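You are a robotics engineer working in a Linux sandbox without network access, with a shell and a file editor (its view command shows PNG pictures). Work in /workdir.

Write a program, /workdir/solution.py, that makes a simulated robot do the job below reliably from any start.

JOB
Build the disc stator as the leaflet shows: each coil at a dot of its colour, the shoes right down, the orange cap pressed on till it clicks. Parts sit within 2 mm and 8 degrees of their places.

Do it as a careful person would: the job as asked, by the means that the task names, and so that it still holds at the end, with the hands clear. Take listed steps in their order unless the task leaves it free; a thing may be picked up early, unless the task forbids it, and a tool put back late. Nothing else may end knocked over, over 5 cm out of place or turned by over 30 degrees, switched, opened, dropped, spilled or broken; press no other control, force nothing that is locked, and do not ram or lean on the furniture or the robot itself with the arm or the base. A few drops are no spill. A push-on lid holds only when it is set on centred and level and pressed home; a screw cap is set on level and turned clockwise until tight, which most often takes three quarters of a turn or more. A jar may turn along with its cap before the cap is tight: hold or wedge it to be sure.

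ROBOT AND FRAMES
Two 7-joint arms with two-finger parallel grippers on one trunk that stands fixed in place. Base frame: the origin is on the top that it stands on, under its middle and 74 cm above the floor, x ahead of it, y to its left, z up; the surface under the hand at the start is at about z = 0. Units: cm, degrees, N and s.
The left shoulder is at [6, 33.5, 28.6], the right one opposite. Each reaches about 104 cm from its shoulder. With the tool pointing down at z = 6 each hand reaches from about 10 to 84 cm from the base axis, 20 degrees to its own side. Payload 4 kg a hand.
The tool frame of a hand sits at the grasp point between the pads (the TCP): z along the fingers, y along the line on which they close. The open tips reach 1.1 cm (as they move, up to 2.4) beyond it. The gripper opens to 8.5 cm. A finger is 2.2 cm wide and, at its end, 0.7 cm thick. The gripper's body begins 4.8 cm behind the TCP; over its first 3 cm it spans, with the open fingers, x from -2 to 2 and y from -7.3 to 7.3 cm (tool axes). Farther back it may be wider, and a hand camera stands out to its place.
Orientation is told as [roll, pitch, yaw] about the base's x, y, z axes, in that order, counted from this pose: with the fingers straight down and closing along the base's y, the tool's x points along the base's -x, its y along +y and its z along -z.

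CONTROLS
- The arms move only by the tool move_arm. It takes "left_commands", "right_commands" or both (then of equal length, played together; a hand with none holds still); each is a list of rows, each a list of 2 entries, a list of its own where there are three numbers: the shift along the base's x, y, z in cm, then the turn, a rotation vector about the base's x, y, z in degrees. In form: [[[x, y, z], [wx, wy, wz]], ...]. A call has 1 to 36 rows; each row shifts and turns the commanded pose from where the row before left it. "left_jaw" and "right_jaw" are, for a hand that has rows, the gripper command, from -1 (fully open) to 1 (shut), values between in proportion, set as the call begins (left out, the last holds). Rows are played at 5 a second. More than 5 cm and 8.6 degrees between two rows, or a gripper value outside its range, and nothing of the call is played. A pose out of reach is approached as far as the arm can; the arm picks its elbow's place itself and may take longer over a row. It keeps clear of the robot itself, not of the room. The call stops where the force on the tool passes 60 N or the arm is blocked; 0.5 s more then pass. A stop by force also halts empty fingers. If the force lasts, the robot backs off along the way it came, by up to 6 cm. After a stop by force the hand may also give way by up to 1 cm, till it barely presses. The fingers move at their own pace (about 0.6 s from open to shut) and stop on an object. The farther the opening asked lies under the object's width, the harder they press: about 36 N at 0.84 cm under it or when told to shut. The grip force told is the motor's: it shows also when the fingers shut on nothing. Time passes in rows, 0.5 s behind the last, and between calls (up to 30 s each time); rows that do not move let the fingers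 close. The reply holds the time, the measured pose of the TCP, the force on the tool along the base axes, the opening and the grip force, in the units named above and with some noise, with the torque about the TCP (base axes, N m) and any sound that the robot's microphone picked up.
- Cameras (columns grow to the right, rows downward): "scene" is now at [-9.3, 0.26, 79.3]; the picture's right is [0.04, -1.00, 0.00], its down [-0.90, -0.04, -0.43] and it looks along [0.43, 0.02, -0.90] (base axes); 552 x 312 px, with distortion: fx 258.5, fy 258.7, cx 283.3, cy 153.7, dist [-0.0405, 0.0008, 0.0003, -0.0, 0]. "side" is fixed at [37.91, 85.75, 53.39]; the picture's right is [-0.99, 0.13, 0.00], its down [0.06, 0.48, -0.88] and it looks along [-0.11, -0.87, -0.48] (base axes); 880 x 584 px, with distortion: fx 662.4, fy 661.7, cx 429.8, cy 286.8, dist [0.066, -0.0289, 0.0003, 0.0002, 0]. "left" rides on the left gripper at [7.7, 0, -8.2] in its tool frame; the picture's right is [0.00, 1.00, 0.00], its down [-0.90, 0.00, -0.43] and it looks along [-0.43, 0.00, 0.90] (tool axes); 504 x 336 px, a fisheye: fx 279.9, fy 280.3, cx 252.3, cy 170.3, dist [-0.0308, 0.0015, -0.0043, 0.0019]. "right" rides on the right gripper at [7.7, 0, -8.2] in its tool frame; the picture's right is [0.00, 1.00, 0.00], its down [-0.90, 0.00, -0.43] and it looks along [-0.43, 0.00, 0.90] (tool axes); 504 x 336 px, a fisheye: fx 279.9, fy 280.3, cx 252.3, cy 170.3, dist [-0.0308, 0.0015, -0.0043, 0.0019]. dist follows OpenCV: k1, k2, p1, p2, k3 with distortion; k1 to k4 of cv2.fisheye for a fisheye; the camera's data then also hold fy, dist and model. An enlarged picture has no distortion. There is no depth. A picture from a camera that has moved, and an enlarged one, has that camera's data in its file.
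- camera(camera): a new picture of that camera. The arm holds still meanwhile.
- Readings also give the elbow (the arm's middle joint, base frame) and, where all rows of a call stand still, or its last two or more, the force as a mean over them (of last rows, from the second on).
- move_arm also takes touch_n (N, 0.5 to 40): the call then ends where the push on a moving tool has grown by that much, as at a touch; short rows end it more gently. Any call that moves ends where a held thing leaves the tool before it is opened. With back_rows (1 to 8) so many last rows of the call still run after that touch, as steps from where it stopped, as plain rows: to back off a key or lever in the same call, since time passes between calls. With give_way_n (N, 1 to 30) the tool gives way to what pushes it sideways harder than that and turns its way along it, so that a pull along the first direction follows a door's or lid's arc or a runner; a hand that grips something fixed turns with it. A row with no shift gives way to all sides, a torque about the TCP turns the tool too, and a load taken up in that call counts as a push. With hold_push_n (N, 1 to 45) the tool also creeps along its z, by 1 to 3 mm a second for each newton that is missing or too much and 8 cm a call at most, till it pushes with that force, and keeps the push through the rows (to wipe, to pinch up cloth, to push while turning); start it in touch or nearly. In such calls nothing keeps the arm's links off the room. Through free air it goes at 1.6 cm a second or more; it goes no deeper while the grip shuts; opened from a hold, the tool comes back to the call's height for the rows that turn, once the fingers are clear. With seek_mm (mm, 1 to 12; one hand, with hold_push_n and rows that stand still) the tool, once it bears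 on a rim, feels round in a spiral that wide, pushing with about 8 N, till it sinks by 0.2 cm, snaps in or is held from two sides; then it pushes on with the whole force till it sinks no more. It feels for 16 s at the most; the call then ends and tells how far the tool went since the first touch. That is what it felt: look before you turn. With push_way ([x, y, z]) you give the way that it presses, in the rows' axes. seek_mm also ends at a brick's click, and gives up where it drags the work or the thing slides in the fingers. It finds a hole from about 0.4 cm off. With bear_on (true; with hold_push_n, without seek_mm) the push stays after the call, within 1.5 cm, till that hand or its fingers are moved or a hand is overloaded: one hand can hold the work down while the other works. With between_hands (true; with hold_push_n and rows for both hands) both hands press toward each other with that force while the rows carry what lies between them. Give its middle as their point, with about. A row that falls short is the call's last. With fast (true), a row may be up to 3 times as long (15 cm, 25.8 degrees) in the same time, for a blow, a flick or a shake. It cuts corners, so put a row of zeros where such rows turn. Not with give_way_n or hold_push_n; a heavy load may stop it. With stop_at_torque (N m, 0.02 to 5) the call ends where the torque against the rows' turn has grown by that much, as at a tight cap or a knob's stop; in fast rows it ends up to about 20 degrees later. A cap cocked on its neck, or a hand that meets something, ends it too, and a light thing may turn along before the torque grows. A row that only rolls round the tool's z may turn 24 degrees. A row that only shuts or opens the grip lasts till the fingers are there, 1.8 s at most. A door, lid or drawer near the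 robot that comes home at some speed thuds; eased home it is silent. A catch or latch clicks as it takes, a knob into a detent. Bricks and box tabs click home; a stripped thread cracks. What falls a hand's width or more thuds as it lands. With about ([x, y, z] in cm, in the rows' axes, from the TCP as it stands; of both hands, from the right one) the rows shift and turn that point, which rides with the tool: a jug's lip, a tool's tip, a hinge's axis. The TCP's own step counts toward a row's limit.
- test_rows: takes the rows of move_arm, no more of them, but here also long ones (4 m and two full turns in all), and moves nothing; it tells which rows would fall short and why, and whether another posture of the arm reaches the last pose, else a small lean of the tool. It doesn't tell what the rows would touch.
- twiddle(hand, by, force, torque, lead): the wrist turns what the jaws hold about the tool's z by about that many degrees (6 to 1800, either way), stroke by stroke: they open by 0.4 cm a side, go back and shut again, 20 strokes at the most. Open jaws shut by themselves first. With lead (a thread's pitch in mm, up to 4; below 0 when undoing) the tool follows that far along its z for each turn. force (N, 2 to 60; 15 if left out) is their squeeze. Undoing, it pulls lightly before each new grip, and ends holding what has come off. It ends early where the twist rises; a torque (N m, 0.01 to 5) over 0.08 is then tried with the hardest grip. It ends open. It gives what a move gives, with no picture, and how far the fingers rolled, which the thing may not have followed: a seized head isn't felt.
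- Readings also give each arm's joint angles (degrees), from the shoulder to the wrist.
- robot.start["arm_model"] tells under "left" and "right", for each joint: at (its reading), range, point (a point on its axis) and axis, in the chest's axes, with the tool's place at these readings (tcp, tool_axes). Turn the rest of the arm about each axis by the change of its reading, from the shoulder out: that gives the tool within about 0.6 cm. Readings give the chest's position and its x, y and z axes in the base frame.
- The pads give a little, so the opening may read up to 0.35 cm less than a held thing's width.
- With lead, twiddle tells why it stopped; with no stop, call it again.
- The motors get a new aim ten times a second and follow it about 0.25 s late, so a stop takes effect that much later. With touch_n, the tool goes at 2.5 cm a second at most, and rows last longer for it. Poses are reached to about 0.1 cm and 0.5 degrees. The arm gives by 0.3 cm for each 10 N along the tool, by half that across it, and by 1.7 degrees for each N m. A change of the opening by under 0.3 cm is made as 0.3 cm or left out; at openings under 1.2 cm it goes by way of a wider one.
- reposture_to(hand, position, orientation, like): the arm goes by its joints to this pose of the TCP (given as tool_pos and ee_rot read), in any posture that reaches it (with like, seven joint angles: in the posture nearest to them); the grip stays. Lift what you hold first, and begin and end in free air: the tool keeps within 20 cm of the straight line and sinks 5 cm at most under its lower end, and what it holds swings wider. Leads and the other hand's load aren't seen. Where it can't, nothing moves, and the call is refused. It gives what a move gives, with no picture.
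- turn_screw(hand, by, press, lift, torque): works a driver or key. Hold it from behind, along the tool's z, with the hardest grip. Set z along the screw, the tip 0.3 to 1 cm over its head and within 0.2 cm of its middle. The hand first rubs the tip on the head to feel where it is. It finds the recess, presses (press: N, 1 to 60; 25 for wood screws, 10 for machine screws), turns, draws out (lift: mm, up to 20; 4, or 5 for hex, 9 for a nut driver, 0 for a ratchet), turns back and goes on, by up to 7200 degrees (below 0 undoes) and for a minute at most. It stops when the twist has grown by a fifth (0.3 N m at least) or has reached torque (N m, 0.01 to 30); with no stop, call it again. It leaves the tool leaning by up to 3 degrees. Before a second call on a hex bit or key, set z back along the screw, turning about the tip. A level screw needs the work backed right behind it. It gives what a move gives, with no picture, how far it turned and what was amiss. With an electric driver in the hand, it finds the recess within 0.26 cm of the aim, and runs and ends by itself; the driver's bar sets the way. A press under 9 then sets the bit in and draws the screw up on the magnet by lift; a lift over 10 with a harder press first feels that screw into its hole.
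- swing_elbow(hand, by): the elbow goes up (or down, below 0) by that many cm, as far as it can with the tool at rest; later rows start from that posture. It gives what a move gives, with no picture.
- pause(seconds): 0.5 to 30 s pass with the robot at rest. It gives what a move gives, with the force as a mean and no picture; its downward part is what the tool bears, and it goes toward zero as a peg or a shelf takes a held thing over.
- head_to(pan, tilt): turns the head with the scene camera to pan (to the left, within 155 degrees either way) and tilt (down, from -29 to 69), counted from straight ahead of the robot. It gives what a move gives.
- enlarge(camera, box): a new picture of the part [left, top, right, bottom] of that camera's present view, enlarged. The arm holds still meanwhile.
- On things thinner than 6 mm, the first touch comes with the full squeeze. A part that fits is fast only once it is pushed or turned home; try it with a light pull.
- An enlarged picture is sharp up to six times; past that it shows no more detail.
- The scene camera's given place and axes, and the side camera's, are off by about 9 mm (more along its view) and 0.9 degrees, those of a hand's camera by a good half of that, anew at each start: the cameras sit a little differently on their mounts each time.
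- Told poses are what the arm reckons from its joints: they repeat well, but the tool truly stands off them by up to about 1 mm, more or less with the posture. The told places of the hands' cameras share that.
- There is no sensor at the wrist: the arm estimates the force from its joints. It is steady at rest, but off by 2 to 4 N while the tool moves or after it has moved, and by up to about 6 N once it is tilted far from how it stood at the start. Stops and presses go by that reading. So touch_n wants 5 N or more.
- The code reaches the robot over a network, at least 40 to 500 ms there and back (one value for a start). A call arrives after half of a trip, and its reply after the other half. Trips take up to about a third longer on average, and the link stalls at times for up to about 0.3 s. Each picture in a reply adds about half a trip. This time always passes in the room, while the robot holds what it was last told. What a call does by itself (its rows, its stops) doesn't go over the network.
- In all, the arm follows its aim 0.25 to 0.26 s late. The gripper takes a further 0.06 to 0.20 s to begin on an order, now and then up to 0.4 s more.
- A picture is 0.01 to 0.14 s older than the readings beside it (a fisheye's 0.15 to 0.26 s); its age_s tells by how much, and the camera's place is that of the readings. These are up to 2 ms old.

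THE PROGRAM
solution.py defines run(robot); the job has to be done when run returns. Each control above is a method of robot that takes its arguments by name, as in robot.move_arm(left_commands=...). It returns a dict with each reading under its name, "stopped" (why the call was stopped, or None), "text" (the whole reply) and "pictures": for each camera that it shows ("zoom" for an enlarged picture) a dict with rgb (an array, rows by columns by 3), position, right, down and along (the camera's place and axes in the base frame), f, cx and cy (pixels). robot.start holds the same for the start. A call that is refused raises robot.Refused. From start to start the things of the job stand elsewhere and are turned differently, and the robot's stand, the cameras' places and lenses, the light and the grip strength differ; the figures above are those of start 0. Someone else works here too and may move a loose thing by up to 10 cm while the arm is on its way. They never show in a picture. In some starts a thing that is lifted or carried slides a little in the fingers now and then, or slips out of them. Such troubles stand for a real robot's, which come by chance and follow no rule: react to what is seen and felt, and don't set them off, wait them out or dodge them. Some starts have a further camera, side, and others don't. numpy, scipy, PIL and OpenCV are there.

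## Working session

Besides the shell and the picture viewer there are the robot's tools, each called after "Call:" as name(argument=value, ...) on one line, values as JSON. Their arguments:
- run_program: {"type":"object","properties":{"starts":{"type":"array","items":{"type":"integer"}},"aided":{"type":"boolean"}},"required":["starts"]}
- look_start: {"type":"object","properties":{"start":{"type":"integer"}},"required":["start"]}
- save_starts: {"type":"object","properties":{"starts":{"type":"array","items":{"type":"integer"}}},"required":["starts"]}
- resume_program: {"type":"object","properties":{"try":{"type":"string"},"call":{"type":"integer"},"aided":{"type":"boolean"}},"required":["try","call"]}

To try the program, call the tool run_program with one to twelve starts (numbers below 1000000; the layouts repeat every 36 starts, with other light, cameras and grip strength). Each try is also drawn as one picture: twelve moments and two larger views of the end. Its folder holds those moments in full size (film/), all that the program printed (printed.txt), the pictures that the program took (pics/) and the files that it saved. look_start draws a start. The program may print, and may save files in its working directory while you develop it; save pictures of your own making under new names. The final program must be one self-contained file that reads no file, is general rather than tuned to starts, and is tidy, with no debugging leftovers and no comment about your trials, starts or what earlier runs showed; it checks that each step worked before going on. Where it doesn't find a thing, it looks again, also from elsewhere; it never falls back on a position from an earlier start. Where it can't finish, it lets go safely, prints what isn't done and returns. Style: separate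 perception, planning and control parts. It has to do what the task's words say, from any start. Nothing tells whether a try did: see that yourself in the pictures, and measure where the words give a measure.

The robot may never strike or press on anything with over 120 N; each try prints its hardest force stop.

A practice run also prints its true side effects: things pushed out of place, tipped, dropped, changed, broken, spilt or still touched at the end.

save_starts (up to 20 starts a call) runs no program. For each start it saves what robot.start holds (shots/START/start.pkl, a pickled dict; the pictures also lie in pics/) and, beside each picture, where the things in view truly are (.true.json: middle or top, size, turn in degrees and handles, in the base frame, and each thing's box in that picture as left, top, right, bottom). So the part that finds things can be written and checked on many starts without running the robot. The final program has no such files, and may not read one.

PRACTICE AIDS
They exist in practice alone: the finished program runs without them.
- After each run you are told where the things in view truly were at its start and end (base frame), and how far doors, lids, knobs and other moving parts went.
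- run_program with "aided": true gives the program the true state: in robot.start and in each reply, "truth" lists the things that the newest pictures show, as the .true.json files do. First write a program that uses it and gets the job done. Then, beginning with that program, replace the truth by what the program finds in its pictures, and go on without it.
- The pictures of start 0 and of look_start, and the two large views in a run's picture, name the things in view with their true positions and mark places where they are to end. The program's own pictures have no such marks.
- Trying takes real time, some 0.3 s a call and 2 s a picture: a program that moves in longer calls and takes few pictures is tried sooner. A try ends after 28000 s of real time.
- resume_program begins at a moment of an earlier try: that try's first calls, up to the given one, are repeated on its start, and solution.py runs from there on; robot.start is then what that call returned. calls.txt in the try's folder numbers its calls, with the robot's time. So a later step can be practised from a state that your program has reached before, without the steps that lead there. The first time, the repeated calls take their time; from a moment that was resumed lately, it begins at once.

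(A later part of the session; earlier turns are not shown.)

```bash
cd /workdir && cat src/s0* src/s1* src/s2*
```

```text
"""Builds the disc stator: disc, six coils, six pole shoes, connection ring, lock cap.

The parts are found with the head and hand cameras and measured by fitting their
outlines to the pictures. Each is taken from above, aligned with the yoke in one
picture that shows both, lowered by touch and checked. A part that lies badly is
first stood upright on a free spot. Units are cm, degrees and N; poses are 4 x 4.
"""
import contextlib
import itertools
from dataclasses import dataclass
from functools import cached_property, partial

import cv2
import numpy as np
from scipy.optimize import least_squares
from scipy.spatial import Delaunay
from scipy.spatial.transform import Rotation

# =============================================================================
# Geometry
# =============================================================================

X, Y, Z = np.eye(3)
TOOL_DOWN = np.diag([-1.0, 1.0, -1.0])
HANDS = ("left", "right")


def turn(axis, degrees):
    """Rotation matrices about a unit axis, for one angle or an array of them."""
    angle = np.radians(np.asarray(degrees, float))[..., None, None]
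    k = np.cross(np.eye(3), np.asarray(axis, float))
    return np.eye(3) + np.sin(angle) * k + (1 - np.cos(angle)) * (k @ k)


def spin(vector):
    """Rotation matrices of rotation vectors."""
    return Rotation.from_rotvec(vector, degrees=True).as_matrix()


def spin_of(rotation):
    """Rotation vectors of rotation matrices."""
    return Rotation.from_matrix(rotation).as_rotvec(degrees=True)


def make_pose(position=(0, 0, 0), rotation=np.eye(3)):
    position = np.asarray(position, float)
    pose = np.zeros(np.broadcast_shapes(position.shape[:-1], rotation.shape[:-2]) + (4, 4))
    pose[..., :3, :3], pose[..., :3, 3], pose[..., 3, 3] = rotation, position, 1
    return pose


def flat_pose(x, y, z=0.0, yaw=0.0):
    return make_pose((x, y, z), turn(Z, yaw))


def shifted(pose, shift):
    """The pose moved along the base axes."""
    return make_pose(pose[..., :3, 3] + shift, pose[..., :3, :3])


def inverse(pose):
    return np.linalg.inv(pose)


def carry(pose, points):
    """Points given in the pose's frame, told in the frame around it."""
    return points @ np.swapaxes(pose[..., :3, :3], -1, -2) + pose[..., None, :3, 3]


def unit(vector):
    return vector / np.maximum(np.linalg.norm(vector, axis=-1, keepdims=True), 1e-9)


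def wrap(degrees):
    return (degrees + 180) % 360 - 180


def yaw_of(pose):
    return np.degrees(np.arctan2(pose[..., 1, 0], pose[..., 0, 0]))


def tilt_of(pose):
    return np.degrees(np.arccos(np.clip(pose[..., 2, 2], -1, 1)))


def distance(a, b):
    """Distance between two poses or points, seen from above."""
    a, b = (np.asarray(v)[:2, 3] if np.ndim(v) == 2 else np.asarray(v)[:2] for v in (a, b))
    return float(np.linalg.norm(a - b))


def angle_between(a, b):
    return float(np.linalg.norm(spin_of(a[:3, :3] @ b[:3, :3].T)))


def grid(reach, step):
    """Level shifts that cover a round patch."""
    line = np.arange(-np.floor(reach / step), np.floor(reach / step) + 1) * step
    shifts = np.array([(x, y, 0.0) for x in line for y in line])
    return shifts[np.linalg.norm(shifts, axis=1) <= reach + 1e-6]


# =============================================================================
# The things of the job
# =============================================================================

FLANK = 24.0            # slant of the flanks of teeth, coils and shoes
TOOTH_RADIUS = 4.2
TOOTH_TOP = 3.9
POST_TOP = 5.3
PLATE_TOP = 1.4
DOT_RADIUS = 6.6
TRAY_TOP = 1.6
TRAY_FLOOR = 0.4
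SLOTS = [flat_pose(0, 0, 0, 60 * k) @ flat_pose(TOOTH_RADIUS, 0) for k in range(6)]
COIL_COLOURS = ("red", "yellow", "blue")
# Kinds of lines: an edge, an edge that has others close beside it, the middle of a copper track.
PLAIN, CROWDED, TRACK = range(3)


def circle(radius, corners=24):
    return radius * turn(Z, np.arange(corners) * 360 / corners)[:, :2, 0]


def oblong(half_x, half_y):
    return np.array([(1, -1), (1, 1), (-1, 1), (-1, -1)]) * (half_x, half_y)


def wedge(half_depth, half_width, corner):
    """A trapezoid with round corners and its wide side toward +x."""
    slant = np.radians(FLANK)
    outline = []
    for x, first, last, count in ((1, 0, 90 + FLANK, 6), (-1, 90 + FLANK, 180, 4)):
        x *= half_depth - corner
        y = half_width + x * np.tan(slant) - corner / np.cos(slant)
        outline.append((x, y) + corner * turn(Z, np.linspace(first, last, count))[:, :2, 0])
    half = np.vstack(outline)
    return np.vstack([half, half[::-1] * (1, -1)])


def placed(outline, pose):
    return outline @ pose[:2, :2].T + pose[:2, 3]


def along_outline(outline, step):
    """Evenly spread points of a counter-clockwise outline, and its outward normals there."""
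    sides = np.roll(outline, -1, 0) - outline
    ends = np.cumsum(np.linalg.norm(sides, axis=1))
    count = max(8, round(ends[-1] / step))
    at = (np.arange(count) + 0.5) * ends[-1] / count
    k = np.searchsorted(ends, at)
    way = unit(sides[k])
    return outline[k] + sides[k] - way * (ends[k] - at)[:, None], way[:, ::-1] * (1, -1)


def clip_rays(normals, offsets, start, way):
    """The stretch of each ray start + t * way that lies behind all the planes."""
    room, rate = offsets - start @ normals.T, way @ normals.T
    t = room / np.where(np.abs(rate) < 1e-9, 1e-9, rate)
    return np.where(rate < -1e-9, t, -np.inf).max(-1), np.where(rate < -1e-9, np.inf, t).min(-1)


def walls(outline):
    normals = unit(np.roll(outline, -1, 0) - outline)[:, ::-1] * (1, -1)
    return normals, (normals * outline).sum(1)


@dataclass
class Prism:
    """An upright block with a convex outline and convex holes."""
    outline: np.ndarray
    bottom: float
    top: float
    holes: tuple = ()
    foot: bool = True       # whether its lower edges show
    head: bool = True       # whether its upper edges show
    sides: bool = False     # whether the contours of its wall show
    bevel: float = 0.0
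    coat: str = ""          # the paint of its wall, where that and its top differ from the rest
    kind: int = PLAIN       # of its outer edges

    def rims(self):
        """Its level edges that show: outline, whether their wall faces outward, height, way of their face."""
        for shows, z, up in ((self.head, self.top, 1), (self.foot, self.bottom, -1)):
            if shows:
                yield self.outline, 1, z - self.bevel * (up > 0), up
                yield from ((hole, -1, z, up) for hole in self.holes)

    def edges(self, step):
        """Rows of: point, direction, the normals of its two faces, how plain it is when both show, its kind."""
        for outline, outward, z, up in self.rims():
            for point, (x, y) in zip(*along_outline(outline, step)):
                yield *point, z, -y, x, 0, outward * x, outward * y, 0, 0, 0, up, 0.4, self.kind if outward > 0 else PLAIN
        normals = walls(self.outline)[0]
        for z in np.arange(self.bottom + step, self.top - step / 2, step) if self.sides else ():
            for corner, after, before in zip(self.outline, normals, np.roll(normals, 1, 0)):
                yield *corner, z, 0, 0, 1, *after, 0, *before, 0, 0.0, PLAIN

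    def skin(self, paint, inset):
        """Rows of: a point on one of its faces, the normal there, the paint there."""
        for point, normal in zip(*along_outline(self.outline, 0.5)):
            if self.head and not self.coat:
                yield (*(point - inset * normal), self.top), Z, paint
            if self.foot:
                yield (*(point - inset * normal), self.bottom), -Z, paint
            yield (*point, (self.top + self.bottom) / 2), (*(0.5 * min(1, self.top - self.bottom) * normal), 0), \
                self.coat or paint

    def blocks(self, start, way):
        """Whether rays of unit direction run through its material."""
        near, far = clip_rays(*walls(self.outline), start[..., :2], way[..., :2])
        heights = np.array([self.top - self.bevel, -self.bottom])
        low, high = clip_rays(np.array([Z, -Z]), heights, start, way)
        near, far = np.maximum(np.maximum(near, low), 0), np.minimum(far, high)
        depth = far - near
        for hole in self.holes:
            low, high = clip_rays(*walls(hole), start[..., :2], way[..., :2])
            depth = depth - np.maximum(np.minimum(far, high) - np.maximum(near, low), 0)
        return depth > 0.02


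@dataclass(eq=False)
class Shape:
    """A rigid thing; its frame stands under its middle when it is upright."""
    name: str
    paint: str
    prisms: list
    step: float = 0.25              # spacing of the edge points
    period: float = 360.0           # the turn after which it looks the same; 0 if round
    marks: tuple = ()               # flat outlines, each with its height
    tracks: tuple = ()              # the middle lines of copper tracks, likewise
    topples: tuple = ()             # other ways to lie: (direction, angle) of the tilt
    pinch: float = 0.0              # height down to which the finger tips take it
    grip: Prism = None              # where they take it, if not by its first prism
    reversible: bool = False        # whether it is the same upside down

    def __post_init__(self):
        rows = [row for prism in self.prisms for row in prism.edges(self.step)]
        for lines, step, kind in ((self.marks, self.step / 2, PLAIN), (self.tracks, self.step * 2, TRACK)):
            rows += [(*point, z, -y, x, 0, *Z, *Z, 1, kind)
                     for outline, z in lines for point, (x, y) in zip(*along_outline(outline, step))]
        self.points, self.tangents, *self.faces, traits = np.split(np.array(rows, float), [3, 6, 9, 12], 1)
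        self.crease, self.kinds = traits.T
        skin = [row for prism in self.prisms for row in prism.skin(self.paint, 0.8 * min(self.step, 1))]
        self.skin, self.skin_normals, self.skin_paints = map(np.array, zip(*skin))
        self.corners = np.array([(*c, z) for p in self.prisms for c in p.outline for z in (p.bottom, p.top)])
        self.grip = self.grip or self.prisms[0]
        self.widest = max(self.grip, *self.prisms, key=lambda prism: prism.outline.max())
        self.half = np.abs(self.corners).max(0)[:2]
        self.inner = np.linalg.norm(self.points[:, :2], axis=1) < min(1.5, 0.87 * self.half.min())
        self.height = self.corners[:, 2].max()
        self.middle = Z * self.height / 2
        self.radius = np.linalg.norm(self.corners - self.middle, axis=1).max()

    def blocks(self, start, way):
        return np.any([prism.blocks(start, way) for prism in self.prisms], axis=0)

    def edge_weights(self, eye):
        """How plainly each edge point shows from eyes in its own frame: 0 hidden, 1 on its contour."""
        way = unit(eye[..., None, :] - self.points)
        one, other = ((way * normals).sum(-1) > 0 for normals in self.faces)
        weights = np.where(one & other, self.crease, 1.0) * (one | other)
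        facing = np.nonzero(weights)
        weights[facing] *= ~self.blocks(self.points[facing[-1]], way[facing])
        return weights

    def lying(self, rotation, x, y, floor=0.0):
        """Its poses with these rotations, on a floor, with its middle over a point."""
        low = (self.corners @ np.swapaxes(rotation, -1, -2))[..., 2].min(-1)
        position = (x, y, floor) - (rotation @ self.middle) * (1, 1, 0) - low[..., None] * Z
        return make_pose(position, rotation)

    def tilted(self, directions, angle, step):
        """Its rotations with a tilt toward some of its own directions, at all yaws."""
        yaws = turn(Z, np.arange(0, 360 if self.period or angle < 180 else 1, step))
        return np.concatenate([yaws @ turn(turn(Z, direction) @ Y, angle) for direction in directions])

    @cached_property
    def rests(self):
        """For each way in which it can rest, the upright first: its rotations, finely enough for a first match."""
        upright = turn(Z, np.arange(0, max(self.period, 1), min(12.0, 36.0 / self.radius)))
        return [upright] + [self.tilted([direction], angle, 12) for direction, angle in self.topples]

    @cached_property
    def leanings(self):
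        """The same for the ways in which it may lean on other things."""
        angles = (14,) if self.radius > 5 else (18, 36, 54, 72) if self.reversible else (18, 36, 72, 90, 115, 150)
        return [self.tilted(np.arange(0, max(self.period, 1), 45), angle, 18) for angle in angles]


SHOE_PLATE = wedge(1.32, 1.8, 0.905)
SIDES = (0, 90 + FLANK, 180, 270 - FLANK)

YOKE = Shape("yoke", "plain", [
    Prism(circle(6.98, 48), 0.6, PLATE_TOP, foot=False),
    Prism(circle(0.955), PLATE_TOP, POST_TOP, foot=False, bevel=0.08),
    *[Prism(placed(wedge(0.89, 1.277, 0.52), slot), PLATE_TOP, TOOTH_TOP,
            (placed(wedge(0.533, 0.888, 0.18), slot),), foot=False, bevel=0.03) for slot in SLOTS]],
    step=0.4, period=60,
    marks=[(circle(0.375) + DOT_RADIUS * slot[:2, 0], PLATE_TOP) for slot in SLOTS])
NEST = Shape("nest", "plain", [Prism(oblong(7.85, 8.7), 0, 0.6, foot=False)], step=1.0, period=180,
             marks=[(circle(6.98, 48), PLATE_TOP)])
COVER = Shape("stator's room", "plain", [Prism(circle(7.5), 0, 4.0)], step=5)
TRAY = Shape("tray", "beige", [Prism(oblong(5.7, 8.4), 0, TRAY_TOP), Prism(oblong(5.7, 9.9), 0, TRAY_FLOOR)],
             step=1.0, marks=[(SHOE_PLATE + (x, y), 2.1) for x in (-2.55, 3.45) for y in (-5.5, 0, 5.5)])
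DISC = Shape("insulating disc", "plain", [
    Prism(circle(1.49), 0.25, 1.4, (circle(0.985),), foot=False),
    Prism(circle(6.05, 48), 0, 0.25, [placed(wedge(0.933, 1.326, 0.563), slot) for slot in SLOTS], foot=False)],
    step=0.4, period=60, pinch=0.55)
FLANGE, BORE = wedge(1.62, 2.08, 1.25), (wedge(0.968, 1.387, 0.624),)
COILS = {colour: Shape(f"{colour} coil", colour, [
    Prism(FLANGE, 2.0, 2.2, BORE, foot=False), Prism(FLANGE, 0, 0.2, BORE, head=False),
    Prism(wedge(1.52, 1.97, 1.15), 0.2, 2.0, BORE, foot=False, head=False, sides=True, coat="orange")],
    topples=[(side, 90) for side in SIDES[:3]], pinch=1.25, grip=Prism(FLANGE, 0, 2.2), reversible=True)
    for colour in COIL_COLOURS}
SHOE = Shape("pole shoe", "grey", [
    Prism(SHOE_PLATE, 1.16, 1.8, sides=True, bevel=0.09), Prism(wedge(0.47, 0.82, 0.03), 0, 1.16, sides=True)],
    topples=[(side, 52) for side in SIDES] + [(0, 180)], pinch=1.2)
RING = Shape("connection ring", "green", [
    Prism(circle(1.41), 0.1, 1.3, (circle(1.0),), foot=False, sides=True),
    Prism(circle(2.41, 48), 0, 0.25, (circle(1.03),), coat="green", kind=CROWDED)],
    step=0.2, period=0, tracks=[(circle(radius, 48), 0.26) for radius in (1.64, 1.91, 2.18)],
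    topples=[(0, 180)], pinch=0.65)
CAP = Shape("lock cap", "orange", [
    Prism(circle(1.455), 0, 1.2, (circle(0.97),), head=False, sides=True),
    Prism(circle(1.31), 1.2, 1.5, foot=False, bevel=0.04)],
    step=0.2, period=0, topples=[(0, 90), (0, 180)], pinch=0.6, grip=Prism(circle(1.44), 0, 1.5))
PARTS = [DISC, *COILS.values(), SHOE, RING, CAP]
< truncated lines 329-439 >
...return np.array([cv2.Sobel(smooth, cv2.CV_32F, k, 1 - k, scale=1 / 8) for k in (1, 0)])

    fine = slopes(0.6)
    (xx, yy), xy = np.square(fine).sum(3), (fine[0] * fine[1]).sum(2)
    energy = xx + yy + 1e-6
    sharp = np.minimum(energy, np.square(fine - slopes(3.0)).sum((0, 3)))
    grain = np.clip(np.percentile(sharp[::3, ::3], 30), 0.1, 4)
    strength = sharp / (sharp + 9 * grain) / energy
    return np.dstack([(xx - yy) * strength, 2 * xy * strength]).astype(np.float32)


def doubled(ways):
    """The (cos 2a, sin 2a) of unit vectors."""
    return np.stack([ways[..., 0] ** 2 - ways[..., 1] ** 2, 2 * ways[..., 0] * ways[..., 1]], -1)


def sample(image, pixels):
    pixels = np.clip(pixels, -1e4, 1e4).astype(np.float32)
    values = cv2.remap(image, pixels.reshape(len(pixels), -1, 2), None, cv2.INTER_LINEAR,
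                       borderMode=cv2.BORDER_REPLICATE)
    return values.reshape(*pixels.shape[:-1], -1)


class View:
    """A picture and the camera that took it."""

    def __init__(self, picture, tint, correction=np.eye(4), tool=None, screens=(), away=np.inf):
        axes = Rotation.from_matrix(np.transpose([picture[k] for k in ("right", "down", "along")]))
        self.told = make_pose(picture["position"], axes.as_matrix())
        self.pose = correction @ self.told
        rgb = np.asarray(picture["rgb"], np.float32) / tint
        shrink = min(1.0, FINEST * away / picture["f"])
        self.size = np.rint(np.array(rgb.shape[1::-1]) * shrink).astype(int)
        self.rgb = cv2.GaussianBlur(cv2.resize(rgb, self.size, interpolation=cv2.INTER_AREA), (0, 0), 0.7)
        shrink = self.size / rgb.shape[1::-1]
        self.focal = shrink * (picture["f"], picture.get("fy", picture["f"]))
        self.centre = shrink * (picture["cx"] + 0.5, picture["cy"] + 0.5) - 0.5
        self.fisheye = picture.get("model") == "fisheye"
        self.dist = np.asarray(picture.get("dist", np.zeros(5)))
        self.tool = tool            # the pose of the hand that carries the camera
        self.screens = screens      # that hand's fingers
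        self.backdrop = None        # the stator, where loose parts are looked for on it

    @property
    def eye(self):
        return self.pose[:3, 3]

    @cached_property
    def edges(self):
        return edge_field(self.rgb)

    def bend(self, flat):
        """The lens's effect on ideal picture coordinates."""
        r = np.maximum(np.linalg.norm(flat, axis=-1, keepdims=True), 1e-9)
        if self.fisheye:
            angle = np.arctan(r)
            return flat * angle / r * np.polyval([*self.dist[3::-1], 1], angle ** 2)
        return flat * np.polyval([self.dist[1], self.dist[0], 1], np.minimum(r, 2.5) ** 2)

    def project(self, points):
        local = (points - self.eye) @ self.pose[:3, :3]
        return self.bend(local[..., :2] / np.maximum(local[..., 2:], 1e-3)) * self.focal + self.centre

    def on_level(self, pixels, z):
        """Where the rays through pixels meet a level plane."""
        bent = flat = (np.asarray(pixels, float) - self.centre) / self.focal
        for _ in range(30):
            flat = flat + bent - self.bend(flat)
        rays = np.concatenate([flat, np.ones_like(flat[..., :1])], -1) @ self.pose[:3, :3].T
        return self.eye + rays * (z - self.eye[2]) / np.minimum(rays[..., 2:], -1e-3)

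    def shows(self, points, border=3):
        pixels = self.project(points)
        return np.all((pixels > border) & (pixels < self.size - 1 - border), axis=-1)

    def clear(self, points, others=()):
        """Which points are in the picture and not behind a finger or one of the other things."""
        clear = self.shows(points)
        for thing in (*self.screens, *others):
            clear &= ~thing.hides(points, self.eye)
        return clear

    def scale(self, point):
        """Pixels to a centimetre at a point."""
        return self.focal[0] / np.linalg.norm(point - self.eye)

    def colours(self, pixels):
        return sample(self.rgb, pixels)

    def plan_view(self, centre, half, cell):
        """The picture laid on the level plane through centre: colours and points, x along the columns."""
        line = np.arange(-half, half + 1) * cell
        points = centre + np.stack([*np.meshgrid(line, line), np.zeros((len(line),) * 2)], -1)
        blur = 0.45 * np.sqrt(max((cell * self.scale(centre)) ** 2 - 1, 0.1))
        return sample(cv2.GaussianBlur(self.rgb, (0, 0), blur), self.project(points)), points

    def copper(self, pixels, normals):
        """How much redder each place is than the places to either side."""
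        here, *beside = (self.colours(pixels + shift * normals) for shift in (0, -2.5, 2.5))
        return (here - np.mean(beside, axis=0)) @ (1, -1, 0)

    def edges_near(self, pixels, normals, reach, tracks):
        """The plainest edge or track along each normal: how far off it lies, and its strength from 0 to 1."""
        steps = np.arange(-reach - 1.5, reach + 1.6, 0.5)
        line = pixels[:, None] + steps[:, None] * normals[:, None]
        aside = (normals[:, ::-1] * (1, -1))[:, None]
        profile = np.mean([self.colours(line + k * aside) for k in (-1.5, 0, 1.5)], axis=0)
        slope, steps = np.linalg.norm(profile[:, 2:] - profile[:, :-2], axis=2), steps[1:-1]
        if tracks.any():
            slope[tracks] = np.maximum(self.copper(line[tracks, 1:-1], normals[tracks, None]), 0)
        low, peak, high = slope[:, :-2], slope[:, 1:-1], slope[:, 2:]
        strength = peak / (peak + 5) * ((peak >= low) & (peak > high))
        offsets = steps[1:-1] + 0.25 * (low - high) / np.minimum(low - 2 * peak + high, -1e-6)
        best = np.argmax(strength ** 2 * np.exp(-0.5 * (steps[1:-1] / reach) ** 2), axis=1)
        rows = np.arange(len(pixels))
        return np.clip(offsets[rows, best], -reach - 1, reach + 1), strength[rows, best]


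@dataclass
class Trace:
    """A thing's edge points, and where one picture shows them."""
    view: View
    points: np.ndarray      # in the thing's frame
    pixels: np.ndarray
    normals: np.ndarray
    weights: np.ndarray

    def misses(self, pose):
        return ((self.view.project(carry(pose, self.points)) - self.pixels) * self.normals).sum(1)


def outline_in(view, thing, others):
    """The edge points of a thing that a view should show: indices, weights, pixels, normals there."""
    shape, pose = thing.shape, thing.pose
    points = carry(pose, shape.points)
    weights = shape.edge_weights(carry(inverse(pose), view.eye[None])[0]) * view.clear(points, others)
    seen = np.flatnonzero(weights)
    pixels = view.project(points[seen])
    way = unit(view.project(points[seen] + 0.01 * shape.tangents[seen] @ pose[:3, :3].T) - pixels)
    return seen, weights[seen], pixels, way[:, ::-1] * (1, -1)


def trace(view, thing, others, reach):
    seen, weights, pixels, normals = outline_in(view, thing, others)
    kinds = thing.shape.kinds[seen]
    offsets, strength = view.edges_near(pixels, normals, reach, kinds == TRACK) if len(seen) else np.zeros((2, 0))
    if reach > max(1.5, 0.11 * view.scale(thing.middle)):
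        weights *= kinds == PLAIN
    return Trace(view, thing.shape.points[seen], pixels + offsets[:, None] * normals, normals, weights * strength)


def fit(views, thing, slack, others=(), axes=np.eye(3), reach=0.3):
    """The thing, moved so that its edges meet those in the pictures.

    slack tells how far it may plausibly shift along and turn about the axes.
    """
    def moved(change):
        rotation = spin(axes @ change[3:])
        return make_pose(thing.middle + axes @ change[:3], rotation) @ shifted(thing.pose, -thing.middle)

    change, nudges = np.zeros(6), np.diag([0.01] * 3 + [0.2] * 3)
    stiffness = np.diag(1 / np.square(slack))
    if not thing.shape.period:
        axis = thing.pose[:3, 2] @ axes
        stiffness[3:, 3:] += 100 * np.outer(axis, axis)
    for share in (1.0, 0.7, 0.45, 0.3, 0.15, 0.0):
        now = Thing(thing.shape, moved(change))
        reaches = [max(1.5, share * reach * view.scale(now.middle)) for view in views]
        traces = [trace(view, now, others, pixels) for view, pixels in zip(views, reaches)]
        weights = np.concatenate([t.weights for t in traces])
        noise = np.concatenate([np.full(len(t.weights), 0.4 * pixels) for t, pixels in zip(traces, reaches)])

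        def misses(change):
            return np.concatenate([t.misses(moved(change)) for t in traces]) / noise

        slopes = np.transpose([(misses(change + nudge) - misses(change)) / nudge.sum() for nudge in nudges])
        for _ in range(4):
            miss = misses(change)
            weighted = slopes.T * (0.25 * weights / (1 + miss ** 2))
            change = change - np.linalg.solve(weighted @ slopes + stiffness, weighted @ miss + stiffness @ change)
    found = Thing(thing.shape, moved(change))
    scores, amounts = np.transpose([support(view, found, others) for view in views])
    found.score, found.evidence = scores.min(), scores @ np.sqrt(amounts)
    return found


def agreements(view, pixels, normals, play):
    """How plainly a picture shows an edge across each normal, within some pixels of its place."""
    shifts = np.linspace(-play, play, 2 * int(np.ceil(play / 1.2)) + 1)
    places = pixels[:, None] + shifts[:, None] * normals[:, None]
    along = (normals[:, ::-1] * (1, -1))[:, None]
    field = np.mean([sample(view.edges, places + k * along) for k in (-1.5, 0, 1.5)], axis=0)
    return (field * doubled(normals)[:, None]).sum(2).max(1)


def support(view, thing, others=()):
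    """How well a picture bears out a thing's edges, from 0 to 1, and how much of them it shows.

    A small thing has to be borne out on all sides, in all directions, and by its inner lines too.
    """
    seen, weights, pixels, normals = outline_in(view, thing, others)
    if len(seen) < 10:
        return 0.0, 0.0
    agreement = agreements(view, pixels, normals, max(0.7, 0.035 * view.scale(thing.middle)))
    tracks = (thing.shape.kinds[seen] == TRACK) * (view.scale(thing.middle) > 16)
    agreement[tracks] = np.clip(view.copper(pixels, normals) / 10, 0, 1)[tracks]
    score = agreement @ weights / weights.sum()
    if thing.shape.radius < 5:
        ways = turn(Z, np.arange(0, 360, 30))[:, :2, 0]
        for sectors in (np.maximum(ways @ unit(pixels - view.project(thing.middle)).T, 0), ways @ normals.T):
            sectors = sectors ** 6 * weights + 1e-9
            levels = np.maximum(sectors @ agreement / sectors.sum(1), 0)
            score = min(score, 1 / np.average(1 / (levels + 0.15), weights=np.sqrt(sectors.sum(1))) - 0.15)
        inner = thing.shape.inner[seen] * (thing.shape is not SHOE or tilt_of(thing.pose) > 135)
        for group in (inner * weights, tracks * weights):
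            if group.sum() > 4:
                score = min(score, 0.12 + agreement @ group / group.sum())
    whole = thing.shape.edge_weights(carry(inverse(thing.pose), view.eye[None])[0]).sum()
    return score * min(1, weights.sum() / (0.6 * whole)), weights.sum()


def painted(view, thing, others=()):
    """The share of a thing's faces that has the right paint."""
    shape = thing.shape
    points, normals = carry(thing.pose, shape.skin), shape.skin_normals @ thing.pose[:3, :3].T
    weights = np.maximum((unit(view.eye - points) * normals).sum(1), 0) * view.clear(points, [thing, *others])
    colours = view.colours(view.project(points))
    like = sum(likeness(colours, paint) * (shape.skin_paints == paint) for paint in set(shape.skin_paints))
    own = shape.skin_paints == shape.paint
    return float(min(like @ weights / (weights.sum() + 0.01), 2 * (like * own) @ weights / (own @ weights + 0.01)))


class Backdrop:
    """The edges of known things in a view, which a part that lies on these things would hide."""

    def __init__(self, view, things):
        self.eye, rows = view.eye, [np.zeros((0, 5))]
        for thing in things:
            seen, weights, pixels, normals = outline_in(view, thing, [other for other in things if other is not thing])
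            if len(seen):
                rows.append(np.column_stack([carry(thing.pose, thing.shape.points[seen]), weights * thing.shape.step,
                                             agreements(view, pixels, normals, 0.1 * view.scale(thing.middle))]))
        self.points, self.lengths, self.plainness = np.split(np.vstack(rows), [3, 4], 1)

    def shows_through(self, thing):
        """How plainly the edges behind a thing show all the same, from 0 to 1."""
        hidden = thing.hides(self.points, self.eye)
        return float((self.lengths * self.plainness)[hidden].sum() / (self.lengths[hidden].sum() + 0.5))


def smoothness(view, thing):
    """How free a thing's picture is of edges that are not its own, from 0 to 1."""
    pixels = outline_in(view, thing, ())[2]
    if len(pixels) < 10:
        return 0.0
    centre = view.project(thing.middle)
    inside = np.concatenate([centre + share * (pixels - centre) for share in (0.2, 0.4, 0.6, 0.8)])
    apart = np.linalg.norm(inside[:, None] - pixels, axis=2).min(1) > 2 + 0.15 * view.scale(thing.middle)
    strength = np.linalg.norm(sample(view.edges, inside), axis=1)
    return float(1 - np.square(strength) @ apart / (apart.sum() + 10))


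def guesses(view, shape, centre, reach, rotations, floor, count):
    """The poses near a point, in the given rotations, whose edges best match a picture."""
    centre = np.array([*centre[:2], floor + shape.height / 2])
    cell = max(1.0 / view.scale(centre), shape.radius / 30)
    poses = shape.lying(rotations, *centre[:2], floor)
    weights = shape.edge_weights(carry(inverse(poses), view.eye[None])[:, 0])

    def laid_flat(points):
        rays = carry(poses, points) - view.eye
        return (view.eye + rays * (centre[2] - view.eye[2]) / rays[..., 2:] - centre)[..., :2] / cell

    flat = laid_flat(shape.points)
    way = unit(laid_flat(shape.points + 0.01 * shape.tangents) - flat)
    facing = -doubled(way) * (weights / np.sqrt(weights.sum(1, keepdims=True)))[..., None]
    half, steps = int(np.abs(flat).max()) + 2, int(reach / cell) + 1
    colours, points = view.plan_view(centre, half + steps, cell)
    field = cv2.GaussianBlur(edge_field(colours), (0, 0), 0.8) * view.shows(points)[..., None]
    best, which = np.full((2 * steps + 1,) * 2, -1.0, np.float32), np.zeros((2 * steps + 1,) * 2, int)
    for k, spots in enumerate(np.rint(flat).astype(int) + half):
        pattern = np.zeros((2 * half + 1, 2 * half + 1, 2), np.float32)
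        np.add.at(pattern, (spots[:, 1], spots[:, 0]), facing[k])
        scores = cv2.matchTemplate(field, pattern, cv2.TM_CCORR)
        which[scores > best] = k
        best = np.maximum(best, scores)
    peaks = np.argwhere(best >= cv2.dilate(best, np.ones((5, 5))))
    peaks = peaks[np.argsort(-best[tuple(peaks.T)])[:count]]
    return [shifted(poses[which[row, column]], ((column - steps) * cell, (row - steps) * cell, 0))
            for row, column in peaks]
```

```bash
cd /workdir && sed -n 225,302p src/s1*; sed -n 1,42p src/s2*
```

```text
    step=0.2, period=0, topples=[(0, 90), (0, 180)], pinch=0.6, grip=Prism(circle(1.44), 0, 1.5))
PARTS = [DISC, *COILS.values(), SHOE, RING, CAP]
NEEDED = {DISC: 1, **dict.fromkeys(COILS.values(), 2), SHOE: 6, RING: 1, CAP: 1}

# The leaflet is a board that leans back from its lower edge, with its face toward -x.
LEAFLET = Shape("leaflet", "plain", [Prism(oblong(15.8, 21.0), -0.3, 0, foot=False)], step=1.5)
LEAFLET_LEAN = make_pose(rotation=turn(Y, -57.0)) @ flat_pose(15.8, 0)


@dataclass(eq=False)
class Thing:
    shape: Shape
    pose: np.ndarray
    score: float = 1.0      # how well the pictures bore it out
    doubt: float = 0.0      # how far off its place may be
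    evidence: float = 0.0   # the score, weighed by how much of it showed
    setbacks: int = 0       # how often the hand has come for it

    @property
    def middle(self):
        return carry(self.pose, self.shape.middle[None])[0]

    @property
    def upright(self):
        return tilt_of(self.pose) < 8

    @property
    def convincing(self):
        return self.score > (0.8 if self.shape is DISC else 0.55)

    def levelled(self, floors):
        """Its pose, set level if it stands upright, and onto the nearest floor if that is near."""
        pose = self.pose
        if self.shape.reversible and tilt_of(pose) > 90:
            pose = pose @ make_pose(rotation=turn(X, 180))
        pose = self.shape.lying(pose[:3, :3] if tilt_of(pose) > 8 else turn(Z, yaw_of(pose)), *self.middle[:2])
        low = self.middle[2] - Thing(self.shape, pose).middle[2]
        floor = min(floors, key=lambda z: abs(z - low), default=low)
        return shifted(pose, Z * (floor if abs(floor - low) < 0.6 else low))

    def hides(self, points, eye):
        local = inverse(self.pose)
        points, eye = carry(local, points), carry(local, eye[None])
        return self.shape.blocks(points, unit(eye - points))


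# =============================================================================
# The hand
# =============================================================================

CAMERA = np.array([7.7, 0.0, -8.2])     # in the tool's frame
HALF_FINGER = 1.1
FINGER = Shape("finger", "plain", [     # from the middle of its tip's inner edge, outward along +y
    Prism(oblong(1.2, 0.42) + (0, 0.37), -3.9, 0.05), Prism(oblong(0.9, 0.7) + (0, 0.7), -3.9, -0.5),
    Prism(oblong(2.0, 2.0) + (0, 1.7), -10, -3.6)], step=2)


def finger_reach(opening):
    """How far the finger tips stand beyond the tool's point."""
    return np.sqrt(5.715 ** 2 - (opening / 2 - 0.63) ** 2) - 3.295


def fingers(tool, opening):
    tip = make_pose((0, opening / 2, finger_reach(opening)))
    return [Thing(FINGER, tool @ flat_pose(0, 0, 0, yaw) @ tip) for yaw in (0, 180)]


def hand_balls(opening):
    """Balls (x, y, z, radius) in the tool's frame that cover the hand and the wrist."""
    y, tip = opening / 2, finger_reach(max(opening - 1.4, 0))
    finger = [(x, y + 0.35, tip - 0.35, 0.35) for x in (-0.75, 0, 0.75)]
    finger += [(x, y + 0.65, tip - back, 0.7) for x in (-0.4, 0.4) for back in (1.3, 2.4, 3.5)]
    finger += [(0, y + 1.6, tip - 5.2, 1.9), (0, 3.4 + 0.21 * opening, -5.5, 2.2), (0, 2.5, -7.5, 3.0)]
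    body = [(0, 0, -z, 4.4) for z in (11, 16, 21, 26, 31)]
    body += [(8.3, 0, -9.4, 2.1), (5.5, 0, -11, 2.0), (4.6, 0, -15.5, 3.2), (-3.8, 0, -9.2, 2.5)]
    return np.vstack([finger, np.array(finger) * (1, -1, 1, 1), body])


# =============================================================================
# Perception: measuring things in pictures
# =============================================================================

FINEST = 27.0       # pixels to a centimetre; finer pictures are shrunk, which evens out their grain
# Paints as: hue, spread of the hue, least saturation.
HUES = {"red": (0, 11, 0.45), "orange": (22, 9, 0.6), "yellow": (45, 12, 0.55), "green": (140, 40, 0.3),
        "blue": (216, 18, 0.42), "beige": (45, 30, 0.08)}


def likeness(rgb, paint):
    """How much each colour of an array looks like a paint, from 0 to 1."""
    hsv = cv2.cvtColor(np.asarray(rgb, np.float32).reshape(-1, 1, 3), cv2.COLOR_RGB2HSV)
    hue, saturation, value = hsv.reshape(np.shape(rgb)).T
    if paint == "plain":
        return np.clip((0.5 - saturation) / 0.15, 0, 1).T
    if paint == "grey":
        return (np.clip((0.19 - saturation) / 0.07, 0, 1) * np.interp(value, (28, 46, 190, 230), (0, 1, 1, 0))).T
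    middle, spread, least = HUES[paint]
    like = np.clip(2 - 1.5 * np.abs(wrap(hue - middle)) / spread, 0, 1)
    like *= np.clip(0.5 + 2.5 * (saturation / least - 1), 0, 1) * np.clip(value / 15 - 1, 0, 1)
    return like.T


def tint_of(picture):
    """A camera's colour cast, from a picture that mostly shows the grey table."""
    rgb = np.asarray(picture["rgb"], np.float32).reshape(-1, 3) + 1
    return np.median(rgb / rgb.mean(1, keepdims=True), axis=0)


def edge_field(colours):
    """Two maps whose product with (cos 2a, sin 2a) tells how plainly a sharp edge faces the direction a."""
    def slopes(blur):
        smooth = cv2.GaussianBlur(colours, (0, 0), blur)
        return np.array([cv2.Sobel(smooth, cv2.CV_32F, k, 1 - k, scale=1 / 8) for k in (1, 0)])

    fine = slopes(0.6)
    (xx, yy), xy = np.square(fine).sum(3), (fine[0] * fine[1]).sum(2)
    energy = xx + yy + 1e-6
    sharp = np.minimum(energy, np.square(fine - slopes(3.0)).sum((0, 3)))
    grain = np.clip(np.percentile(sharp[::3, ::3], 30), 0.1, 4)
    strength = sharp / (sharp + 9 * grain) / energy
```

```bash
cd /workdir && cat src/s3* src/s6*
```

```text
# =============================================================================
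# Perception: finding things
# =============================================================================

RESTING = (1.0, 1.0, 0.1, 1.5, 1.5, 10.0)       # slack of a thing on a known floor
STANDING = (1.0, 1.0, 0.8, 1.5, 1.5, 10.0)      # slack of an upright thing on any floor
LOOSE = (1.0, 1.0, 0.6, 6.0, 6.0, 10.0)         # slack where the floor is not sure
UNSURE = (1.0, 1.0, 1.0, 3.0, 3.0, 10.0)        # slack where the camera's place is not sure
NESTED = (0.2, 0.2, 0.1, 0.15, 0.15, 1.5)       # slack of the yoke in its nest
HELD = (0.12, 0.05, 0.1, 0.7, 1.2, 1.5)         # slack of a thing in the fingers, in the tool's axes
PROPPED = (1.0, 1.0, 0.8, 12.0, 12.0, 12.0)     # slack of a thing that leans on others


def matches(view, shape, centre, reach, others=(), floors=(0.0,), rests=None, slack=RESTING):
    """Ways in which a thing of this shape may lie near a point, the best first; upright unless rests are given."""
    found = []
    for floor, rotations in itertools.product(floors, rests or shape.rests[:1]):
        upright = rotations is shape.rests[0]
        for pose in guesses(view, shape, centre, reach, rotations, floor, 3 if upright else 2):
            thing = Thing(shape, pose)
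            if painted(view, thing, others) > 0.15:
                play = slack if upright else np.maximum(slack, (0, 0, 0, 4, 4, 0))
                found.append(judged([view], fit([view], thing, play, others, reach=0.15 * shape.radius ** 0.8), others))
    return sorted(found, key=credit, reverse=True)


def judged(views, thing, others):
    """The fitted thing, marked down where its faces do not look as they should, or the stator shows through it."""
    grey = thing.shape.paint == "grey"
    looks = np.mean([min(1.0, painted(view, thing, others) / (0.85 if grey else 0.5))
                     * (smoothness(view, thing) if grey else 1) for view in views]) ** 2
    if thing.shape.period == 360:
        through = max((view.backdrop.shows_through(thing) for view in views if view.backdrop), default=0)
        looks *= np.clip(1 - 1.3 * (through - 0.3) / max(thing.score, 0.1), 0, 1)
    return Thing(thing.shape, thing.pose, thing.score * looks, evidence=thing.evidence * looks)


def credit(thing):
    return thing.evidence * (1.0 if thing.upright else 0.9)


def refit(view, thing):
    """A thing in the hand that took the view, also where it has slid or turned in the fingers."""
    axes = view.tool[:3, :3]

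    def unlikeliness(part):
        x, _, z = (part.middle - thing.middle) @ axes
        return 0.3 * abs(x) + max(0.2 * z, -0.5 * z) + 0.008 * min(12, angle_between(part.pose, thing.pose))

    slips = itertools.product((0, -0.4, 0.4), (0, 0.4, 0.8, -0.4), (0, -9, 9, -18, 18))
    tries = [Thing(thing.shape, make_pose(thing.middle + axes @ (x, 0, z), spin(tilt * axes[:, 1]))
                   @ shifted(thing.pose, -thing.middle)) for x, z, tilt in slips]
    found = []
    for part in sorted(tries, key=unlikeliness):
        found.append(fit([view], part, HELD, (), axes, 0.35))
        if found[-1].score > 0.76:
            break
    return max(found, key=lambda part: part.score - unlikeliness(part))


def enclosure(field, near, far):
    """How well each pixel is enclosed by edges that face it from between two distances."""
    logs = []
    for way in turn(Z, np.arange(0, 360, 30))[:, :2, 0]:
        ray = np.zeros((2 * int(far) + 3,) * 2, np.uint8)
        cv2.line(ray, *(np.rint(int(far) + 1 + length * way).astype(int) for length in (near, far)), 1)
        facing = cv2.dilate(field @ doubled(way).astype(np.float32), ray)
        logs.append(np.log(np.clip(facing, 0.04, 0.5)))
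    return np.exp(np.mean(logs, axis=0))


def blobs(view, shape, centre, radius, others, count, floor=0.0):
    """The likeliest places of a shape within radius of a point: patches of its paint, with edges all round."""
    cell = max(shape.radius / 18, 0.8 / view.scale(centre))
    size = shape.radius / cell
    level = np.array([*centre[:2], floor + 0.7 * shape.height])
    colours, points = view.plan_view(level, int(radius / cell + 1.5 * size), cell)
    paint = likeness(colours, shape.paint) * view.shows(points)
    if shape.paint == "grey":
        field = cv2.GaussianBlur(edge_field(colours), (0, 0), 1.0)
        contrast = enclosure(field, 0.4 * size, size) * cv2.GaussianBlur(paint, (0, 0), 0.25 * size) ** 2
        contrast = cv2.GaussianBlur(contrast, (0, 0), 0.12 * size) - 0.12
    else:
        contrast = cv2.GaussianBlur(paint, (0, 0), 0.5 * size) - cv2.GaussianBlur(paint, (0, 0), 1.1 * size)
    peak = (contrast >= cv2.dilate(contrast, np.ones((int(1.4 * size) | 1,) * 2))) & (contrast > 0.025)
    places = points[peak][np.argsort(-contrast[peak])]
    places = places[np.linalg.norm(places[:, :2] - centre[:2], axis=1) < radius]
    return places[view.clear(places, others) & view.clear(view.on_level(view.project(places), floor), others)][:count]


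def distinct(things):
    """The things that do not overlap a better one, the best first."""
    kept = []
    for thing in sorted(things, key=lambda thing: -thing.score):
        if all(distance(thing.middle, other.middle) > 0.8 * (thing.shape.half.min() + other.shape.half.min())
               for other in kept):
            kept.append(thing)
    return kept


def sightings(view, shape, centre, radius, others=(), count=5, rests=None, slack=RESTING):
    """The things of a shape that a picture shows on the table within radius of a point."""
    if shape.radius > 5:
        return distinct(matches(view, shape, centre, radius, others))
    found = [matches(view, shape, place, 0.6 * shape.radius, others, rests=rests, slack=slack)[:1]
             for place in blobs(view, shape, centre, radius, others, count)]
    return distinct(sum(found, []))


def tiles(pixels, size, zoom=3.3):
    """Overlapping boxes, each to be enlarged, that cover the given pixels of a picture."""
    box = size / zoom
    low, high = pixels.min(0), pixels.max(0)
    counts = np.ceil((high - low - box) / (0.82 * box)).astype(int) + 1
    lines = [np.clip(np.linspace(low[k], high[k] - box[k], max(1, counts[k])), 0, size[k] - box[k]) for k in (0, 1)]
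    corners = [np.array(corner) for corner in itertools.product(*lines)]
    return [(*corner, *(corner + box)) for corner in corners
            if np.all((pixels > corner + 0.1 * box) & (pixels < corner + 0.9 * box), axis=1).sum() > 2]


def find_leaflet(view, nest):
    """The leaflet, which stands near the nest and faces it."""
    poses = np.array([flat_pose(*nest.pose[:2, 3], 0, yaw) @ flat_pose(away, aside) @ LEAFLET_LEAN
                      for yaw in range(0, 360, 3) for away in np.arange(12, 34, 1.5)
                      for aside in np.arange(-12, 13, 1.5)])
    points = carry(poses, LEAFLET.points)
    pixels = view.project(points)
    way = unit(view.project(carry(poses, LEAFLET.points + 0.01 * LEAFLET.tangents)) - pixels)
    columns, rows = np.clip(np.rint(pixels), 0, view.size - 1).astype(int).transpose(2, 0, 1)
    facing = -(cv2.GaussianBlur(view.edges, (0, 0), 1.4)[rows, columns] * doubled(way)).sum(-1)
    scores = (facing * view.shows(points)).mean(1)
    found = [fit([view], Thing(LEAFLET, pose), (3, 3, 0.3, 0.7, 0.7, 5), reach=1.5)
             for pose in poses[np.argsort(-scores)[:15]]]
    return max(found, key=lambda thing: thing.score)


def dot_colours(views, yoke):
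    """The colour of each tooth's dot; there are two of each."""
    dots = carry(yoke.pose, np.array([DOT_RADIUS * slot[:3, 0] + (PLATE_TOP + 0.01) * Z for slot in SLOTS]))
    votes = {colour: sum(likeness(view.colours(view.project(dots)), colour) * view.clear(dots, [yoke])
                         for view in views) for colour in COIL_COLOURS}
    return max(set(itertools.permutations(COIL_COLOURS * 2)),
               key=lambda order: sum(votes[colour][k] for k, colour in enumerate(order)))


def calibrate(views, yokes):
    """How a hand's camera sits off its told place, in the tool's frame, and the yoke's pose.

    Each view comes with the yoke as it was fitted in that view alone.
    """
    first, middle = yokes[0].pose, make_pose(YOKE.middle)
    seen = [yoke.pose @ flat_pose(0, 0, 0, round(wrap(yaw_of(first) - yaw_of(yoke.pose)) / 60) * 60) for yoke in yokes]
    tools = np.array([view.tool for view in views])

    def unpack(x):
        return make_pose(x[:3], spin(x[3:6])), flat_pose(x[6], x[7], 0, x[8])

    def misses(x):
        mount, pose = unpack(x)
        offsets = inverse(pose @ middle) @ tools @ mount @ inverse(tools) @ seen @ middle
        return np.concatenate([x[:6] / 0.45, *offsets[:, :3, 3] / 0.07, *spin_of(offsets[:, :3, :3]) / (0.5, 0.5, 0.25)])

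    return unpack(least_squares(misses, [0] * 6 + [*first[:2, 3], yaw_of(first)], loss="soft_l1").x)


# =============================================================================
# What is known of the bench
# =============================================================================

WORK_RADIUS = 58.0
SEAT_HEIGHTS = {DISC: PLATE_TOP, **dict.fromkeys(COILS.values(), 1.7), SHOE: 2.8, RING: 2.8, CAP: 4.1}


class Bench:
    def __init__(self):
        self.nest = self.yoke = self.leaflet = self.tray = None
        self.dots = None        # the colour at each tooth
        self.loose = []         # parts that lie about
        self.built = []         # parts in the stator, in the yoke's frame
        self.vacated = []       # places where parts have lain
        self.lost = []          # parts that were last seen or held here
        self.refuted = []       # sightings that a close look did not bear out

    def fixtures(self):
        return [thing for thing in (self.nest, self.yoke, self.leaflet, self.tray) if thing]

    def stator(self):
        return [Thing(part.shape, self.yoke.pose @ part.pose) for part in self.built]

    def obstacles(self):
        return self.fixtures() + self.stator() + self.loose

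    def missing(self, shape):
        return NEEDED[shape] - sum(part.shape is shape for part in self.built)

    def known(self, shapes):
        return [thing for thing in self.loose if thing.shape in shapes]

    def note(self, things, doubt):
        """Takes in sightings; each replaces what was thought to lie there, and the weakest of too many is dropped."""
        for thing in distinct(things):
            if any(old.shape is thing.shape and distance(old.middle, thing.middle) < 1.5 for old in self.refuted):
                continue
            rivals = [old for old in self.loose if np.linalg.norm(old.middle - thing.middle) < 2.2]
            if all(old.doubt >= doubt if old.shape is thing.shape else old.score < thing.score for old in rivals):
                self.loose = [old for old in self.loose if old not in rivals]
                self.loose.append(Thing(thing.shape, self.resting(thing), thing.score, doubt))
            if len(self.known([thing.shape])) > self.missing(thing.shape):
                self.loose.remove(min(self.known([thing.shape]), key=lambda thing: thing.score))

    def refute(self, thing):
        self.loose.remove(thing)
        self.refuted.append(thing)

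    def on_stator(self, point):
        return distance(point, self.yoke.pose) < 7.5

    def seat_near(self, thing):
        """The open seat that a part lies in or right above, if there is one."""
        pose = inverse(self.yoke.pose) @ thing.pose
        return next((seat for seat in self.seats(thing.shape) if distance(seat, pose) < 0.4 and tilt_of(pose) < 10
                     and (not thing.shape.period or abs(wrap(yaw_of(pose) - yaw_of(seat))) < 8)), None)

    def seats(self, shape):
        """The poses that are still open to a part, in the yoke's frame."""
        lift = flat_pose(0, 0, SEAT_HEIGHTS[shape])
        if shape.period < 360:
            return [lift @ flat_pose(0, 0, 0, 60 * k) for k in range(6)]
        taken = [part.pose for part in self.built if part.shape is shape]
        return [lift @ slot for slot, colour in zip(SLOTS, self.dots) if shape in (SHOE, COILS[colour])
                and all(distance(slot, pose) > 1 for pose in taken)]

    def floors(self, shape, point):
        """The heights on which a part near a point may rest."""
        def outside(thing):
            return (np.abs(carry(inverse(thing.pose), point[None])[0, :2]) - thing.shape.half).max()

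        if self.on_stator(point):
            top = POST_TOP if shape.period < 360 else TOOTH_TOP + 0.7 * (self.missing(SHOE) < 6)
            return sorted({SEAT_HEIGHTS[shape], TOOTH_TOP, top})
        if outside(self.nest) < 1:
            return 0.0, NEST.height
        if self.tray and outside(self.tray) < -1.2:
            return (TRAY_FLOOR, TRAY_TOP) if shape is SHOE else (TRAY_TOP,)
        if self.tray and outside(self.tray) < 1:
            return 0.0, TRAY_FLOOR
        return (0.0,)

    def resting(self, thing):
        """A part's measured pose, made to agree with the floor under it."""
        propped = self.on_stator(thing.middle) and not thing.upright
        return thing.levelled(() if propped else self.floors(thing.shape, thing.middle))

    def spots(self):
        """Places that are surely on the table, as they lie between the things on it."""
        places = [*self.vacated, *(thing.middle for thing in self.fixtures() + self.loose if thing.score > 0.6)]
        spots = self.nest.pose[:3, 3] * (1, 1, 0) + grid(45, 3)
        return spots[Delaunay(np.vstack([places, X, Y])[:, :2]).find_simplex(spots[:, :2]) >= 0]
```

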